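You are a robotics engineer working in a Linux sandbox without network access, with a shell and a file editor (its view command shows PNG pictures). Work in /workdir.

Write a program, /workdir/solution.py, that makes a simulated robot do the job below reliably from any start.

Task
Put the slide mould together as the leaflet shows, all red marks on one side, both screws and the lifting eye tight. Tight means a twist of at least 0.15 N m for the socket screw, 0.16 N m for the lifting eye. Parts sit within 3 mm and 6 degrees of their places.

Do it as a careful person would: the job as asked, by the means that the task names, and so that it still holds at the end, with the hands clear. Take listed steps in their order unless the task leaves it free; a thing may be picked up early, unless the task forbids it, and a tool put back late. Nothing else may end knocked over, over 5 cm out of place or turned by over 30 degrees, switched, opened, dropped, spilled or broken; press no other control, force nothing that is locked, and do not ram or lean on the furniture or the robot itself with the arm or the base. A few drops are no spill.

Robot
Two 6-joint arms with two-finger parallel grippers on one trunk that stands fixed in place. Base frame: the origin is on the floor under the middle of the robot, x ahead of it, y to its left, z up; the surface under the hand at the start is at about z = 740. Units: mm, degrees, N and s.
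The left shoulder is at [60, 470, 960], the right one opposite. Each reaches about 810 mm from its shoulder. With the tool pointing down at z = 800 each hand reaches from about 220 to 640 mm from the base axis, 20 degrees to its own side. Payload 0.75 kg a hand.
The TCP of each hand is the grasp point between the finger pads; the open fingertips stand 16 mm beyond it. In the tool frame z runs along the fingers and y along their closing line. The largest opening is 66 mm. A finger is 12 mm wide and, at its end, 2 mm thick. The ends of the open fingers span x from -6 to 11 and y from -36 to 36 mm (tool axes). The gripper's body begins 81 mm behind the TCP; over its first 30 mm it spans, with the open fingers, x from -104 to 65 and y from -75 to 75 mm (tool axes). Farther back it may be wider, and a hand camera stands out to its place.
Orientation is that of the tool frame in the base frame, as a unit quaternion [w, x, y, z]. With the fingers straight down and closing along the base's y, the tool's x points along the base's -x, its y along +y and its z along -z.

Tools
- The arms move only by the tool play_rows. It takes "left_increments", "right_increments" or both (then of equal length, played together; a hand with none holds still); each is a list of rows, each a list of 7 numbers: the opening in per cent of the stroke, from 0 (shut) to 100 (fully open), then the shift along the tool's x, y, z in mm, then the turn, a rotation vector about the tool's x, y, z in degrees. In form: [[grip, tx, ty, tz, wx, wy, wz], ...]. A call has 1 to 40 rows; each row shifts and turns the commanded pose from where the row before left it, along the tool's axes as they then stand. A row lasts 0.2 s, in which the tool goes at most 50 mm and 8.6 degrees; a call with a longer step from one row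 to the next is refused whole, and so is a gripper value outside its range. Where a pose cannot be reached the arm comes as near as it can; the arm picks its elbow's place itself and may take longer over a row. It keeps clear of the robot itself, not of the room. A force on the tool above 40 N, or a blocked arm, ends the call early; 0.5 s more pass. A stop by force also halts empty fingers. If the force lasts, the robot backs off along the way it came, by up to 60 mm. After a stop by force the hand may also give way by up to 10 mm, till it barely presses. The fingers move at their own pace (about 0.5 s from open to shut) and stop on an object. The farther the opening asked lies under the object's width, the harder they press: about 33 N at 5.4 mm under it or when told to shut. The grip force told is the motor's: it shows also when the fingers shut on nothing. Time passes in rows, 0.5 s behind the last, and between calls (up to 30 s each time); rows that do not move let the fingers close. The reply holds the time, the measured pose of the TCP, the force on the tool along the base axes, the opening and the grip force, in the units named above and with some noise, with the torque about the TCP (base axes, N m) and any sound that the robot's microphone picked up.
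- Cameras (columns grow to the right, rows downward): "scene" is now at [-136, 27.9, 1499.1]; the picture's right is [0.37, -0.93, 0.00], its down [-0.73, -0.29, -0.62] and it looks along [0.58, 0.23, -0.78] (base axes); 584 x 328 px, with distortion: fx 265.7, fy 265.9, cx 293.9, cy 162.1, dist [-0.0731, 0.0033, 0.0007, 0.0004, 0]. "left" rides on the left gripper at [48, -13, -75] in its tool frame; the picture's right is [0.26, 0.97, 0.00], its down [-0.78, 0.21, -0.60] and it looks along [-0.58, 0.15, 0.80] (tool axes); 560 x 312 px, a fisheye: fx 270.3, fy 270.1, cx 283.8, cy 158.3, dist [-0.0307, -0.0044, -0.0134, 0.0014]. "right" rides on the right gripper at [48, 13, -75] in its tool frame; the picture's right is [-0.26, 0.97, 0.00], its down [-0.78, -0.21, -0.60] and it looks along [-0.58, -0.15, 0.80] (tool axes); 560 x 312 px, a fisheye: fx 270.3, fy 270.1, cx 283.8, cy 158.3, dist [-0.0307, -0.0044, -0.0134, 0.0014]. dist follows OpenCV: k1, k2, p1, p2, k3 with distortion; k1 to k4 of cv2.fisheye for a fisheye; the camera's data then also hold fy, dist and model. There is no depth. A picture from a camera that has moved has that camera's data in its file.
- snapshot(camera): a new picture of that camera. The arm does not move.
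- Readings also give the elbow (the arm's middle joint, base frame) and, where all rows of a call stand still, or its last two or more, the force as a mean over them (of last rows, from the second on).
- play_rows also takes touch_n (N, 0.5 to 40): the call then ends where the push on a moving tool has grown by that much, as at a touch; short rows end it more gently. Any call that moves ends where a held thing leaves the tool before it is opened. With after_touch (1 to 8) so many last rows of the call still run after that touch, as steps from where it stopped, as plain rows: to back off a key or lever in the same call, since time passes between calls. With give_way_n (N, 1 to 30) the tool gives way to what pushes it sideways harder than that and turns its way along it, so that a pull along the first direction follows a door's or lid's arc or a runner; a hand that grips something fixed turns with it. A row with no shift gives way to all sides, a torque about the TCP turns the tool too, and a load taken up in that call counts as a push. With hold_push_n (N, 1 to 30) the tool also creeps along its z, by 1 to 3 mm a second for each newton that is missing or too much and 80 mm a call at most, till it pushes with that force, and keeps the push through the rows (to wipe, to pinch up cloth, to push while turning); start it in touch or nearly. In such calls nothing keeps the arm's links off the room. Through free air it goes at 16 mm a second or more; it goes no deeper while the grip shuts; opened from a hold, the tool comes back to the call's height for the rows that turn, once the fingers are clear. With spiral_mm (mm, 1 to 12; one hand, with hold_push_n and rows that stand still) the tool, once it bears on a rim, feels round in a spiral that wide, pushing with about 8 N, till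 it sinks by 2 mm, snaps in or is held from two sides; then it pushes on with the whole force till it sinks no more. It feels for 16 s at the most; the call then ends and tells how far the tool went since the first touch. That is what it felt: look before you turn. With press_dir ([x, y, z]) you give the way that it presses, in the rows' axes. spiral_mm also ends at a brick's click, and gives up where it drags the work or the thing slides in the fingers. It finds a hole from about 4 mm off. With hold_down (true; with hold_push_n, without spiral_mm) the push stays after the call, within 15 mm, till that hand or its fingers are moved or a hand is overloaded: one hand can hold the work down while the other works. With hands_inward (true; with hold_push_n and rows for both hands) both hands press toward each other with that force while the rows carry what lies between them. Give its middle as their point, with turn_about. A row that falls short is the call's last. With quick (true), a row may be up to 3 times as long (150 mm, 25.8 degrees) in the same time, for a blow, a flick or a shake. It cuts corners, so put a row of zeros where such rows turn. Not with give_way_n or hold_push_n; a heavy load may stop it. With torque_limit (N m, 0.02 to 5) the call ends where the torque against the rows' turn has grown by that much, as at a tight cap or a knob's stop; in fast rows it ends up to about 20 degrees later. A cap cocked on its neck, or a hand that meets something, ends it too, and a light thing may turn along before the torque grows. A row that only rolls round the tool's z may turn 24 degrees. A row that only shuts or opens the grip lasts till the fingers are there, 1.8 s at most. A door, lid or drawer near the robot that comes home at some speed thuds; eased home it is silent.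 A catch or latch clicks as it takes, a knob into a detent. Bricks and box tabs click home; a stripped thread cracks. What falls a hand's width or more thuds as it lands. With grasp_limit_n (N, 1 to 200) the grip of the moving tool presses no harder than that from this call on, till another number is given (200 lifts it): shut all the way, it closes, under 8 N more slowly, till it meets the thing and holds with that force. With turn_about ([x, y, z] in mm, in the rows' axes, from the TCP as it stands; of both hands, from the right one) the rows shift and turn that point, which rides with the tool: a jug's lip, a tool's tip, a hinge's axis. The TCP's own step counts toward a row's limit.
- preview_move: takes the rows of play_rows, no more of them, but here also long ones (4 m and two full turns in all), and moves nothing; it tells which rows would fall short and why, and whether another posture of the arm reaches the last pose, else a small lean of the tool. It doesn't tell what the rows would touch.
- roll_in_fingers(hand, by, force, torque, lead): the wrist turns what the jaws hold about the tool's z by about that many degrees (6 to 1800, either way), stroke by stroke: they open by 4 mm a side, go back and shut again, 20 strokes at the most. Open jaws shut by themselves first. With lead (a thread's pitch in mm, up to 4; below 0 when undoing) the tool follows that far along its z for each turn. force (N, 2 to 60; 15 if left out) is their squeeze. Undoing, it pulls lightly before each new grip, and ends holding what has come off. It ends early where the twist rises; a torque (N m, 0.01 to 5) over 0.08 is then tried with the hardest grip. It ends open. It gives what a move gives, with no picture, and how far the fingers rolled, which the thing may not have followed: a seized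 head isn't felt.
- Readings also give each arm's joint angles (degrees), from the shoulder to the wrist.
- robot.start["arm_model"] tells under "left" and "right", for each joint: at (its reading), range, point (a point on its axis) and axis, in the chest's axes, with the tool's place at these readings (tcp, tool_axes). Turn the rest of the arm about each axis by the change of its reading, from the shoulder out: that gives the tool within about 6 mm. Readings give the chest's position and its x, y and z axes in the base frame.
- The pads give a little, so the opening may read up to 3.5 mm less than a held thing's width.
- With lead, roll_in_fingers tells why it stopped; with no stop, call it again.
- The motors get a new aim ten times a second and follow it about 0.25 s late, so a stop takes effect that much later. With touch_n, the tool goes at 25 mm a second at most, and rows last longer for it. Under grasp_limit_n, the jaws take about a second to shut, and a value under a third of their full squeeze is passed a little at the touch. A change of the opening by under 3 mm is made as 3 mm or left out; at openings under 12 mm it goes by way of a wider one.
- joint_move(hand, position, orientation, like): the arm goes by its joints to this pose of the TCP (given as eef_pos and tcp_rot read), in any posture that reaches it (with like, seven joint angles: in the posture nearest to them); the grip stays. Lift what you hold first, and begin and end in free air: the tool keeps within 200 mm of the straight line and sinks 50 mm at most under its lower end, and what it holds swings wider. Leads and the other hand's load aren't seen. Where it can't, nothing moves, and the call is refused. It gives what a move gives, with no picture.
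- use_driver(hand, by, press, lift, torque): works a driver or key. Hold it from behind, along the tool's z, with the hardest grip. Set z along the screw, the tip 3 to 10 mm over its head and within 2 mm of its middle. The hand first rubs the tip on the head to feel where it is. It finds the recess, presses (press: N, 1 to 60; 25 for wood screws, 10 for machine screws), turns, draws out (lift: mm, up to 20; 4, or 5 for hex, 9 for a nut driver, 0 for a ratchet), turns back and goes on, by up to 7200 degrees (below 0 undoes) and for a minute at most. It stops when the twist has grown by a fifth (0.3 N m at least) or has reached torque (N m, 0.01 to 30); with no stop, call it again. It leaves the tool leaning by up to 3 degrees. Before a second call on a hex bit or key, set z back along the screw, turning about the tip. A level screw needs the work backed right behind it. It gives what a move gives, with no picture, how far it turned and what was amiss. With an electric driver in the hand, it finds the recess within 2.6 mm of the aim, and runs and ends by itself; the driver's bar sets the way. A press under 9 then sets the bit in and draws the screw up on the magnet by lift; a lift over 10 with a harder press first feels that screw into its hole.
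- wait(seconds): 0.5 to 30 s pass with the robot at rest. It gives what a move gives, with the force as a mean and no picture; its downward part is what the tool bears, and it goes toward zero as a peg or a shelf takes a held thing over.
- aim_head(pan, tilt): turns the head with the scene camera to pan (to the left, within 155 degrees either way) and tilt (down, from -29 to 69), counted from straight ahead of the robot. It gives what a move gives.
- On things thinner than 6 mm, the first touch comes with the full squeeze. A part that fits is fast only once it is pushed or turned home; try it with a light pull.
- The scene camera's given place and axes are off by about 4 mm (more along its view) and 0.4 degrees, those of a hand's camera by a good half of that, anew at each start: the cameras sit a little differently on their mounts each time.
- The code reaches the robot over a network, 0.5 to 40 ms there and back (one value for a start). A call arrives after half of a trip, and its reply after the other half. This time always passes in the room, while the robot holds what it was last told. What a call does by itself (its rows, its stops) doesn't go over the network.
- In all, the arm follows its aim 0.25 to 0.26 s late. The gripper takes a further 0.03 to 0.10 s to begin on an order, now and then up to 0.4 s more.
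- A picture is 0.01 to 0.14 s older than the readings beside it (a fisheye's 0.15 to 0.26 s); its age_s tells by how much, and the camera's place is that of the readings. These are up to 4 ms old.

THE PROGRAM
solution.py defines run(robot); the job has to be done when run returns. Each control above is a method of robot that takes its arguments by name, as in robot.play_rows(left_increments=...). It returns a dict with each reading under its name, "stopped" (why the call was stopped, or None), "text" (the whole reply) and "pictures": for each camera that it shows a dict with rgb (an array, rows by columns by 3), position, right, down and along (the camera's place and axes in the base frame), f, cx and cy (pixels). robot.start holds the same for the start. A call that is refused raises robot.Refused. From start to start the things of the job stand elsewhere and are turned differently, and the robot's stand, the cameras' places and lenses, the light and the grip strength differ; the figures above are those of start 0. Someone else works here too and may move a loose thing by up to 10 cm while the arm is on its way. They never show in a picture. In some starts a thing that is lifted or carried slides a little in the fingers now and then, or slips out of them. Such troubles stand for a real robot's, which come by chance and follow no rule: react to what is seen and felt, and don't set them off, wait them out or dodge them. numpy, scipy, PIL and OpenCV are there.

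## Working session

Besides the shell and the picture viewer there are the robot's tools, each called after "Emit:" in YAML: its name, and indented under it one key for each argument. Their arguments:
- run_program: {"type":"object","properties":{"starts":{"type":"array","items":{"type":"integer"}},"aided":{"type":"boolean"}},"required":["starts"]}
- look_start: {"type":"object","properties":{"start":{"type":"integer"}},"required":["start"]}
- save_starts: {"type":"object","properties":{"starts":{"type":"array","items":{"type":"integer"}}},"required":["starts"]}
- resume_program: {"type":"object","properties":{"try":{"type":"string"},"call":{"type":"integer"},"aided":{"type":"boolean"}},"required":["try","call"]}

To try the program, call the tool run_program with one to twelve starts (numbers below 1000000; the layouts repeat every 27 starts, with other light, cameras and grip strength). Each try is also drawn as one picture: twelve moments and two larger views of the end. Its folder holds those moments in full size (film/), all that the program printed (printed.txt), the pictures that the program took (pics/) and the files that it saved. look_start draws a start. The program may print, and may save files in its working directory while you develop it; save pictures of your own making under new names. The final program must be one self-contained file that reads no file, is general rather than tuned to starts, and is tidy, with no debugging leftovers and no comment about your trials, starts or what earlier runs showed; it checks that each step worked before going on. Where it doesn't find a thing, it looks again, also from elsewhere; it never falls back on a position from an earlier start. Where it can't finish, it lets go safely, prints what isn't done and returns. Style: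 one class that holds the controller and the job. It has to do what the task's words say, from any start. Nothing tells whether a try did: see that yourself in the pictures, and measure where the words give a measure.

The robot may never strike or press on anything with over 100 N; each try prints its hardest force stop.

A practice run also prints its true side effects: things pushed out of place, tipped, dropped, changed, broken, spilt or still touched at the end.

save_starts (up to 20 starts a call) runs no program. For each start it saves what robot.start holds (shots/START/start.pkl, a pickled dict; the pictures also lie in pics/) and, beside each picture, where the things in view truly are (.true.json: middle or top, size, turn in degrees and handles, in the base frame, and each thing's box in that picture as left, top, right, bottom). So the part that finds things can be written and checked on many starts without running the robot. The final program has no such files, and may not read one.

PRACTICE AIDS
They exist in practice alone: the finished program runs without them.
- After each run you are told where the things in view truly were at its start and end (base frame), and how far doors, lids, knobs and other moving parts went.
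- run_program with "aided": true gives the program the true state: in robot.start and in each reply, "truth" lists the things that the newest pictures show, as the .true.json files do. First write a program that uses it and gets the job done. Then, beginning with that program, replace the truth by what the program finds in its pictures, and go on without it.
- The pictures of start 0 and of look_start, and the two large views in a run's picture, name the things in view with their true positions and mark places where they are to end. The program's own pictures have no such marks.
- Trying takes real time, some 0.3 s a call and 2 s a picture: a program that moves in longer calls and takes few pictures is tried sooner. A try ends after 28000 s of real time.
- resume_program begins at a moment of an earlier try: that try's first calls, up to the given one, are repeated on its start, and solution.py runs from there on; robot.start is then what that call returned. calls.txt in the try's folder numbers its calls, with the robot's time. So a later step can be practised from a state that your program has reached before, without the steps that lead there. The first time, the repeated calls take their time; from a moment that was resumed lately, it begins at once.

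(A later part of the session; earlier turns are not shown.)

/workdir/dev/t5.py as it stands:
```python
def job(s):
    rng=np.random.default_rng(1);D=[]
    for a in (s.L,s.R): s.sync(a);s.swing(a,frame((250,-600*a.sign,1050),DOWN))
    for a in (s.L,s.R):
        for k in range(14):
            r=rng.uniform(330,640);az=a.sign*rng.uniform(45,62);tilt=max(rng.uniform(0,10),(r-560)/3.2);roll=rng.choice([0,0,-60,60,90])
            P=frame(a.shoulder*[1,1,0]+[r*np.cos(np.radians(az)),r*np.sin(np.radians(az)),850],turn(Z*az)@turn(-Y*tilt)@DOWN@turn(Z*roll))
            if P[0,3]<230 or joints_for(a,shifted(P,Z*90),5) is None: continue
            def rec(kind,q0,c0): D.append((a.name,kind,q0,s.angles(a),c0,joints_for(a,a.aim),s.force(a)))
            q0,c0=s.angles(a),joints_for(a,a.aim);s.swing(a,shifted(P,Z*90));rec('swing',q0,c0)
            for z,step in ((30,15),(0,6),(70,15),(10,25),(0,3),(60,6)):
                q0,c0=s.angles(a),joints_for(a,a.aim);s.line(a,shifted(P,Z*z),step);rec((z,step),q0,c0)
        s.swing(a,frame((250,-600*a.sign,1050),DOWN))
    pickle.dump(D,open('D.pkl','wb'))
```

View /workdir/v/m2.png

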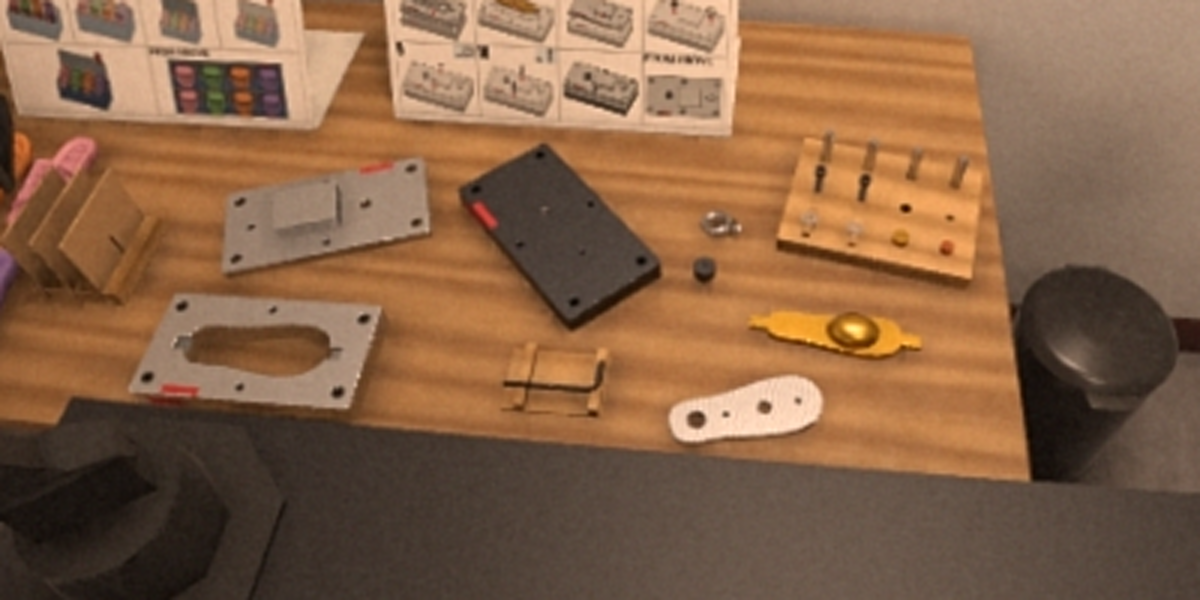

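```bash
cd /workdir; sed -n 1,175p src/c_vision.py
```

```text
# ---------------------------------------------------------------- pictures

def slopes_of(image):
    return [cv2.Sobel(image, cv2.CV_32F, 1 - axis, axis, scale=0.125) for axis in (0, 1)]


def new_view(data):
    """A picture with its camera. screens are things, in the camera's frame, that hide what lies behind them."""
    rgb = np.asarray(data['rgb']).astype(np.float32) + 8
    axes = Rotation.from_matrix(np.array([data['right'], data['down'], data['along']], float).T).as_matrix()
    logs = np.log(cv2.GaussianBlur(rgb, (0, 0), 0.6))
    warmth, redness, level = logs[..., 0] - logs[..., 2], logs[..., 0] - logs[..., 1], logs.mean(2)
    wood = (warmth > 0.34) & (warmth < 1.05) & (redness < 0.75 * warmth) & (redness > 0.1 * warmth)
    usual = [np.median(layer[wood]) if wood.mean() > 0.02 else other
             for layer, other in ((warmth, 0.6), (redness, 0.22), (level, np.median(level)))]
    grey, red = ramp(warmth, usual[0] - 0.2, usual[0] - 0.4), ramp(redness, usual[1] + 0.1, usual[1] + 0.22)
    light = ramp(level, usual[2] - 0.3, usual[2] - 0.05)
    yellow = ramp(warmth - usual[0] - 2 * (redness - usual[1]), 0.18, 0.38)
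    dark = np.maximum(grey * (1 - light), ramp(level, usual[2] - 0.22, usual[2] - 0.42) * (1 - red))
    other, tones = np.max([grey, dark, red, yellow], 0), cv2.GaussianBlur(np.sqrt(rgb) * 12, (0, 0), 0.7)
    return Record(data=data, pose=frame(data['position'], axes), fisheye=data['model'] == 'fisheye', screens=[],
                  size=level.shape, level=level, tones=tones, slopes=slopes_of(tones), tint_slopes=slopes_of(np.dstack([warmth * 120] * 3)),
                  colours={'grey': grey, 'light': grey * light, 'dark': dark, 'red': red,
                           'yellow': yellow, 'any': other, 'wood': 1 - other})


def new_body(shape, pose):
    return Record(shape=shape, pose=pose)


def project(view, points):
    """Pixels of points in the camera's frame."""
    data, k = view.data, view.data['dist']
    x, y, z = points[..., 0], points[..., 1], points[..., 2]
    if view.fisheye:
        radius = np.hypot(x, y) + 1e-9
        angle = np.arctan2(radius, z)
        t = np.minimum(angle, 1.2) ** 2
        scale = angle * (1 + t * (k[0] + t * (k[1] + t * (k[2] + t * k[3])))) / radius
        u, v = x * scale, y * scale
    else:
        x, y = x / np.maximum(z, 1), y / np.maximum(z, 1)
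        t = np.minimum(x * x + y * y, 3)
        scale = 1 + t * (k[0] + t * (k[1] + t * k[4]))
        u = x * scale + 2 * k[2] * x * y + k[3] * (t + 2 * x * x)
        v = y * scale + 2 * k[3] * x * y + k[2] * (t + 2 * y * y)
    return np.stack([u * data['f'] + data['cx'], v * data['fy'] + data['cy']], -1)


def in_picture(view, pixels, border=3):
    u, v = pixels[..., 0], pixels[..., 1]
    good = (u > border) & (u < view.size[1] - 1 - border) & (v > border) & (v < view.size[0] - 1 - border)
    if view.fisheye:
        good &= np.hypot(u - view.data['cx'], v - view.data['cy']) < 0.95 * view.data['f']
    return good


def past_trunk(view, points):
    """Tells which points in the base frame the trunk doesn't hide; all of them for a view in the tool's frame."""
    eye, x, z = view.pose[:3, 3], points[..., 0], points[..., 2]
    over = (x - TRUNK_FRONT) * (eye[2] - z) > (x - eye[0]) * (TRUNK_TOP - z)
    return (eye[2] < 0) | (z > TRUNK_TOP) | (x > TRUNK_FRONT) & (over | (eye[2] < TRUNK_TOP))


def screens_in(view):
    return [new_body(screen.shape, view.pose @ screen.pose) for screen in view.screens]


def uncovered(view, bodies, above=-np.inf):
    """A picture that is 1 where none of the bodies, from some level up, or of the screens shows, and 0 elsewhere."""
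    mask, back = np.zeros(view.size, np.uint8), inverse(view.pose)
    for body in list(bodies) + screens_in(view):
        for solid in body.shape.solids:
            points = carry(body.pose, solid.points)
            local = carry(back, np.maximum(points, (-np.inf, -np.inf, above)))
            if (local[:, 2] > 0).any() and points[:, 2].max() > above:
                pixels = project(view, local[local[:, 2] > 0]).round().astype(np.int32)
                cv2.fillConvexPoly(mask, cv2.convexHull(pixels), 1)
    return (1 - cv2.dilate(mask, np.ones((5, 5)))).astype(np.float32)


def colour_of(view, colour, ground):
    """Where a picture shows a colour on a ground. A shine is the bright stripe along a lying pin; only higher things hide it."""
    if colour != 'shine':
        return view.colours[colour] * uncovered(view, ground.others)
    distance = np.linalg.norm(view.pose[:3, 3] - (np.mean(ground.area[:2]), np.mean(ground.area[2:]), ground.floor))
    stripes = cv2.morphologyEx(view.level, cv2.MORPH_TOPHAT, disc(13 * CELL * view.data['f'] / distance))
    return view.colours['grey'] * ramp(stripes, 0.06, 0.22) * uncovered(view, ground.others, ground.floor + 11)


def changes(view, before, bodies):
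    """The patches, each a weight and a pixel, in which a picture differs from an earlier one, leaving out some bodies."""
    near = np.ones((3, 3))
    excess = np.maximum(view.tones - cv2.dilate(before.tones, near), cv2.erode(before.tones, near) - view.tones).max(2)
    weights = 25 * cv2.GaussianBlur(ramp(excess, 3, 12) * uncovered(view, bodies), (0, 0), 2)
    peaks = np.argwhere((weights >= cv2.dilate(weights, np.ones((17, 17)))) & (weights > 2))
    return [(weights[v, u], (u, v)) for v, u in peaks]


def sample(view, image, points):
    """An image's values at a grid of points in the base frame; 0 outside the picture."""
    if len(points) > 30000:
        return np.vstack([sample(view, image, half) for half in np.array_split(points, 2)])
    pixels = project(view, carry(inverse(view.pose), points)).astype(np.float32)
    return cv2.remap(image, pixels[..., 0], pixels[..., 1], cv2.INTER_LINEAR) * in_picture(view, pixels, 1)


def grid(xs, ys, z):
    return np.stack([*np.meshgrid(xs, ys, indexing='ij'), np.full((len(xs), len(ys)), float(z))], -1)


def new_ground(area, others=(), floor=TABLE, on=None, allowed=None, blind=None):
    """A level area (x0, x1, y0, y1) to be searched. The others and blind places count for nothing.

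    allowed and blind tell, for places in the base frame, which come into question and which cannot be judged."""
    return Record(area=area, others=others, floor=floor, on=on, allowed=allowed or (lambda places: True),
                  blind=blind or (lambda places: np.False_))


def peaks_of(score, possible, xs, ys, yaw, count):
    """The highest peaks of a map of scores: each one's score, x, y and the yaw."""
    peaks = np.flatnonzero((score >= cv2.dilate(score, np.ones((7, 7)))) & possible)
    return [(float(score.flat[index]), xs[index // len(ys)], ys[index % len(ys)], yaw)
            for index in peaks[np.argsort(-score.flat[peaks])[:count]]]


def distinct(peaks, floor, count):
    """Upright frames at the best of the peaks that differ from each other."""
    best = []
    for _, x, y, yaw in sorted(peaks, reverse=True):
        pose = flat(x, y, floor, yaw)
        if len(best) < count and all(np.linalg.norm(pose[:3, 3] - other[:3, 3]) > 12
                                     or angle_between(pose[:3, 0], other[:3, 0]) > 35 for other in best):
            best.append(pose)
    return best


def spot(view, marks, ground, yaws, pitch, count):
    """The upright frames on a ground where a pattern of colours fits best.

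    marks are groups of a colour, a weight and points."""
    area, floor = ground.area, ground.floor
    pad = int(max(np.hypot(*points[:, :2].T).max() for _, _, points in marks) / pitch) + 1
    xs, ys = (low + pitch * np.arange(-pad, int((high - low) / pitch) + 1 + pad) for low, high in (area[:2], area[2:]))
    rows, columns = len(xs) - 2 * pad, len(ys) - 2 * pad
    images, layers, peaks = {name: colour_of(view, name, ground) for name in {mark[0] for mark in marks}}, {}, []
    possible = ground.allowed(grid(xs[pad:-pad], ys[pad:-pad], floor))
    for yaw in yaws:
        score = np.zeros((rows, columns), np.float32)
        for colour, weight, points in marks:
            cells = np.round(carry(flat(0, 0, 0, yaw), points) / (pitch, pitch, 1.5 * pitch)).astype(int) + (pad, pad, 0)
            total = np.zeros_like(score)
            for i, j, level in cells:
                if (colour, level) not in layers:
                    plane = grid(xs, ys, floor + 1.5 * pitch * level)
                    shown = past_trunk(view, plane) & ~ground.blind(plane)
                    layers[colour, level] = sample(view, images[colour], plane) * shown
                total += layers[colour, level][i:i + rows, j:j + columns]
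            score += total * (weight / len(cells))
        peaks += peaks_of(score, possible, xs[pad:-pad], ys[pad:-pad], yaw, count)
    return distinct(peaks, floor, count)


def colour_scores(view, marks, ground, poses):
    """How well a pattern of colours fits at each of some places of a ground."""
    images, scores = {name: colour_of(view, name, ground) for name in {mark[0] for mark in marks}}, 0.0
    for colour, weight, points in marks:
        there = spread_over(poses, points)
        shown = past_trunk(view, there) & ~ground.blind(there)
        scores += weight * (sample(view, images[colour], there) * shown).mean(1)
    return scores


def edge_maps(view, plane, clear):
    """For twelve directions, how strong an edge the picture shows that runs that way, on a level grid."""
```

```bash
cd /workdir; cat > /tmp/t6.py <<'E'
import numpy as np,cv2,glob,sys
def stats(f):
    rgb=cv2.imread(f)[...,::-1].astype(np.float32)+8
    logs=np.log(cv2.GaussianBlur(rgb,(0,0),0.6));w=logs[...,0]-logs[...,2];r=logs[...,0]-logs[...,1];l=logs.mean(2)
    wood=(w>.34)&(w<1.05)&(r<.75*w)&(r>.1*w)
    lit=l>np.log(45)
    h=np.histogram(w[lit],np.arange(-.4,1.41,.05))[0]/lit.sum()
    return np.median(w[wood]) if wood.mean()>.02 else np.nan,wood.mean(),np.percentile(w[lit],[5,15,30,50,85,95]),h
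rows=[]
for d in sorted(glob.glob('runs/04[89]_*')+glob.glob('runs/05[0-4]_*')):
    F=sorted(glob.glob(d+'/pics/0*_scene.png'))
    if len(F)>1: rows.append((d[-7:],)+stats(F[1]))
rows.sort(key=lambda r:r[3][1])
for r in rows[:4]+rows[len(rows)//2:len(rows)//2+2]+rows[-12:]:
    print(r[0],'%.2f %.2f'%r[1:3],np.round(r[3],2),''.join(str(min(9,int(x*50+.7))) for x in r[4]))
print(len(rows))
for cam in ('left','right'):
  rows=[]
  for d in sorted(glob.glob('runs/04[89]_*')+glob.glob('runs/05[0-4]_*')):
    F=sorted(glob.glob(d+'/pics/0*_%s.png'%cam))
    if len(F)>2: rows.append((d[-7:],)+stats(F[2]))
  rows.sort(key=lambda r:r[3][0])
  for r in rows[:3]+rows[-6:]:
    print(cam,r[0],'%.2f %.2f'%r[1:3],np.round(r[3],2),''.join(str(min(9,int(x*50+.7))) for x in r[4]))
E
python3 /tmp/t6.py
```

```text
tart138 0.42 0.14 [-0.2  -0.18 -0.16 -0.13  0.33  0.44] 000199611001111331000000000000000000
tart177 0.46 0.14 [-0.14 -0.13 -0.09 -0.07  0.34  0.49] 000019991100011123200000000000000000
tart166 0.48 0.17 [-0.12 -0.12 -0.08 -0.05  0.43  0.52] 000009994100011123210000000000000000
tart189 0.49 0.18 [-0.11 -0.1  -0.07 -0.04  0.45  0.54] 000009996110011123310000000000000000
tart175 0.58 0.18 [-0.02  0.    0.03  0.05  0.52  0.62] 000000069931110111232100000000000000
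start87 0.58 0.16 [-0.01  0.    0.03  0.05  0.43  0.62] 000000059921000111132100000000000000
tart169 0.64 0.15 [0.05 0.07 0.09 0.11 0.45 0.68] 000000001993110011112211000000000000
tart112 0.65 0.17 [0.07 0.08 0.1  0.12 0.53 0.7 ] 000000001995110011112321000000000000
tart152 0.65 0.16 [0.06 0.08 0.1  0.12 0.47 0.69] 000000001994110011112311000000000000
tart113 0.66 0.19 [0.06 0.08 0.09 0.11 0.62 0.71] 000000001994110001112421000000000000
tart146 0.65 0.16 [0.07 0.08 0.1  0.11 0.45 0.69] 000000001994110011112311000000000000
tart182 0.65 0.17 [0.06 0.08 0.1  0.12 0.54 0.69] 000000001995111011112311000000000000
start91 0.65 0.17 [0.04 0.09 0.1  0.12 0.56 0.69] 000000002995110011112321000000000000
tart164 0.67 0.16 [0.07 0.09 0.1  0.12 0.5  0.71] 000000001995110011112321000000000000
tart142 0.69 0.16 [0.11 0.12 0.13 0.15 0.52 0.73] 000000000199211001111221100000000000
tart162 0.72 0.20 [0.12 0.14 0.15 0.17 0.68 0.77] 000000000199511011111232100000000000
tart179 0.72 0.20 [0.13 0.15 0.16 0.18 0.69 0.77] 000000000199711000011242100000000000
tart194 0.39 0.64 [0.3  0.32 0.34 0.36 0.87 0.95] 000000000000019931100011133210000000
84
left tart193 0.45 0.29 [-0.18 -0.16 -0.05  0.01  0.47  0.52] 000081693211111466310000000000000000
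left tart166 0.45 0.29 [-0.17 -0.13 -0.02  0.02  0.46  0.51] 000072498311111355310000000000000000
left tart188 0.44 0.32 [-0.17 -0.15 -0.01  0.05  0.45  0.5 ] 000081378411111375200000000000000000
left tart145 0.67 0.37 [0.05 0.06 0.14 0.27 0.7  0.74] 000000003866311111126851000000000000
left tart152 0.66 0.37 [0.05 0.07 0.14 0.25 0.69 0.74] 000000001966411111125951000000000000
left tart162 0.66 0.35 [0.05 0.06 0.12 0.24 0.68 0.73] 000000001956331111124741000000000000
left tart123 0.70 0.37 [0.08 0.09 0.16 0.24 0.73 0.77] 000000000955721110012684100000000000
left tart113 0.69 0.39 [0.08 0.1  0.17 0.28 0.73 0.78] 000000000864621111113784100000000000
left tart103 0.70 0.37 [0.09 0.1  0.15 0.25 0.73 0.77] 000000000975521111113584100000000000
right tart170 0.41 0.40 [-0.12 -0.11 -0.06  0.32  0.43  0.47] 000009721221013993100000000000000000
right tart189 0.42 0.35 [-0.12 -0.11 -0.07  0.36  0.45  0.52] 000009620000013995100000000000100000
right tart193 0.43 0.37 [-0.1  -0.09 -0.03  0.1   0.44  0.49] 000002983221112595100000000000000000
right tart123 0.66 0.50 [0.12 0.13 0.19 0.62 0.7  0.74] 000000000195111110138952000000000000
right tart190 0.66 0.47 [0.12 0.13 0.18 0.56 0.7  0.75] 000000000195211211225962000000000000
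right tart182 0.65 0.48 [0.13 0.14 0.19 0.4  0.69 0.75] 000000001196422221126841000000000001
right start69 0.66 0.52 [0.13 0.15 0.21 0.6  0.7  0.75] 000000000176311111236962000000000000
right tart116 0.71 0.50 [0.15 0.17 0.21 0.66 0.74 0.79] 000000000029511111013795100000000000
right tart145 0.81 0.70 [0.29 0.31 0.35 0.8  0.89 0.94] 000000000000159311110013994100000000
```

```bash
cd /workdir; wc -l src/*.py solution.py; sed -n '/^def new_view/,/^def /p' src/c_vision.py; cat /tmp/t5.py; cat /tmp/t6.py
```

```text
   211 src/a_geom.py
   174 src/b_shapes.py
   338 src/c_vision.py
   213 src/d_arm.py
   572 src/e_plan.py
  1623 src/f_job.py
  3084 solution.py
  6215 total
def new_view(data):
    """A picture with its camera. screens are things, in the camera's frame, that hide what lies behind them."""
    rgb = np.asarray(data['rgb']).astype(np.float32) + 8
    axes = Rotation.from_matrix(np.array([data['right'], data['down'], data['along']], float).T).as_matrix()
    logs = np.log(cv2.GaussianBlur(rgb, (0, 0), 0.6))
    warmth, redness, level = logs[..., 0] - logs[..., 2], logs[..., 0] - logs[..., 1], logs.mean(2)
    wood = (warmth > 0.34) & (warmth < 1.05) & (redness < 0.75 * warmth) & (redness > 0.1 * warmth)
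    usual = [np.median(layer[wood]) if wood.mean() > 0.02 else other
             for layer, other in ((warmth, 0.6), (redness, 0.22), (level, np.median(level)))]
    grey, red = ramp(warmth, usual[0] - 0.2, usual[0] - 0.4), ramp(redness, usual[1] + 0.1, usual[1] + 0.22)
    light = ramp(level, usual[2] - 0.3, usual[2] - 0.05)
    yellow = ramp(warmth - usual[0] - 2 * (redness - usual[1]), 0.18, 0.38)
    dark = np.maximum(grey * (1 - light), ramp(level, usual[2] - 0.22, usual[2] - 0.42) * (1 - red))
    other, tones = np.max([grey, dark, red, yellow], 0), cv2.GaussianBlur(np.sqrt(rgb) * 12, (0, 0), 0.7)
    return Record(data=data, pose=frame(data['position'], axes), fisheye=data['model'] == 'fisheye', screens=[],
                  size=level.shape, level=level, tones=tones, slopes=slopes_of(tones), tint_slopes=slopes_of(np.dstack([warmth * 120] * 3)),
                  colours={'grey': grey, 'light': grey * light, 'dark': dark, 'red': red,
                           'yellow': yellow, 'any': other, 'wood': 1 - other})


def new_body(shape, pose):
exec(open('/workdir/dev/views.py').read())
def load(f):
    d=json.load(open(f[:-3]+'json'));d=d.get('camera',d)
    return new_view(dict(d,rgb=cv2.imread(f)[...,::-1]))
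s=MouldJob(_R());v=load('runs/054_start194/pics/008_scene.png');s.overlook=lambda:v
for t in s.things[:5]:
    G=s.guesses(v,t,TABLE_AREA);print(t.name,show(G,t))
    if G[0].score>0.45: s.settle(t,G[0].pose)
import numpy as np,cv2,glob,sys
def stats(f):
    rgb=cv2.imread(f)[...,::-1].astype(np.float32)+8
    logs=np.log(cv2.GaussianBlur(rgb,(0,0),0.6));w=logs[...,0]-logs[...,2];r=logs[...,0]-logs[...,1];l=logs.mean(2)
    wood=(w>.34)&(w<1.05)&(r<.75*w)&(r>.1*w)
    lit=l>np.log(45)
    h=np.histogram(w[lit],np.arange(-.4,1.41,.05))[0]/lit.sum()
    return np.median(w[wood]) if wood.mean()>.02 else np.nan,wood.mean(),np.percentile(w[lit],[5,15,30,50,85,95]),h
rows=[]
for d in sorted(glob.glob('runs/04[89]_*')+glob.glob('runs/05[0-4]_*')):
    F=sorted(glob.glob(d+'/pics/0*_scene.png'))
    if len(F)>1: rows.append((d[-7:],)+stats(F[1]))
rows.sort(key=lambda r:r[3][1])
for r in rows[:4]+rows[len(rows)//2:len(rows)//2+2]+rows[-12:]:
    print(r[0],'%.2f %.2f'%r[1:3],np.round(r[3],2),''.join(str(min(9,int(x*50+.7))) for x in r[4]))
print(len(rows))
for cam in ('left','right'):
  rows=[]
  for d in sorted(glob.glob('runs/04[89]_*')+glob.glob('runs/05[0-4]_*')):
    F=sorted(glob.glob(d+'/pics/0*_%s.png'%cam))
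    if len(F)>2: rows.append((d[-7:],)+stats(F[2]))
  rows.sort(key=lambda r:r[3][0])
  for r in rows[:3]+rows[-6:]:
    print(cam,r[0],'%.2f %.2f'%r[1:3],np.round(r[3],2),''.join(str(min(9,int(x*50+.7))) for x in r[4]))
```

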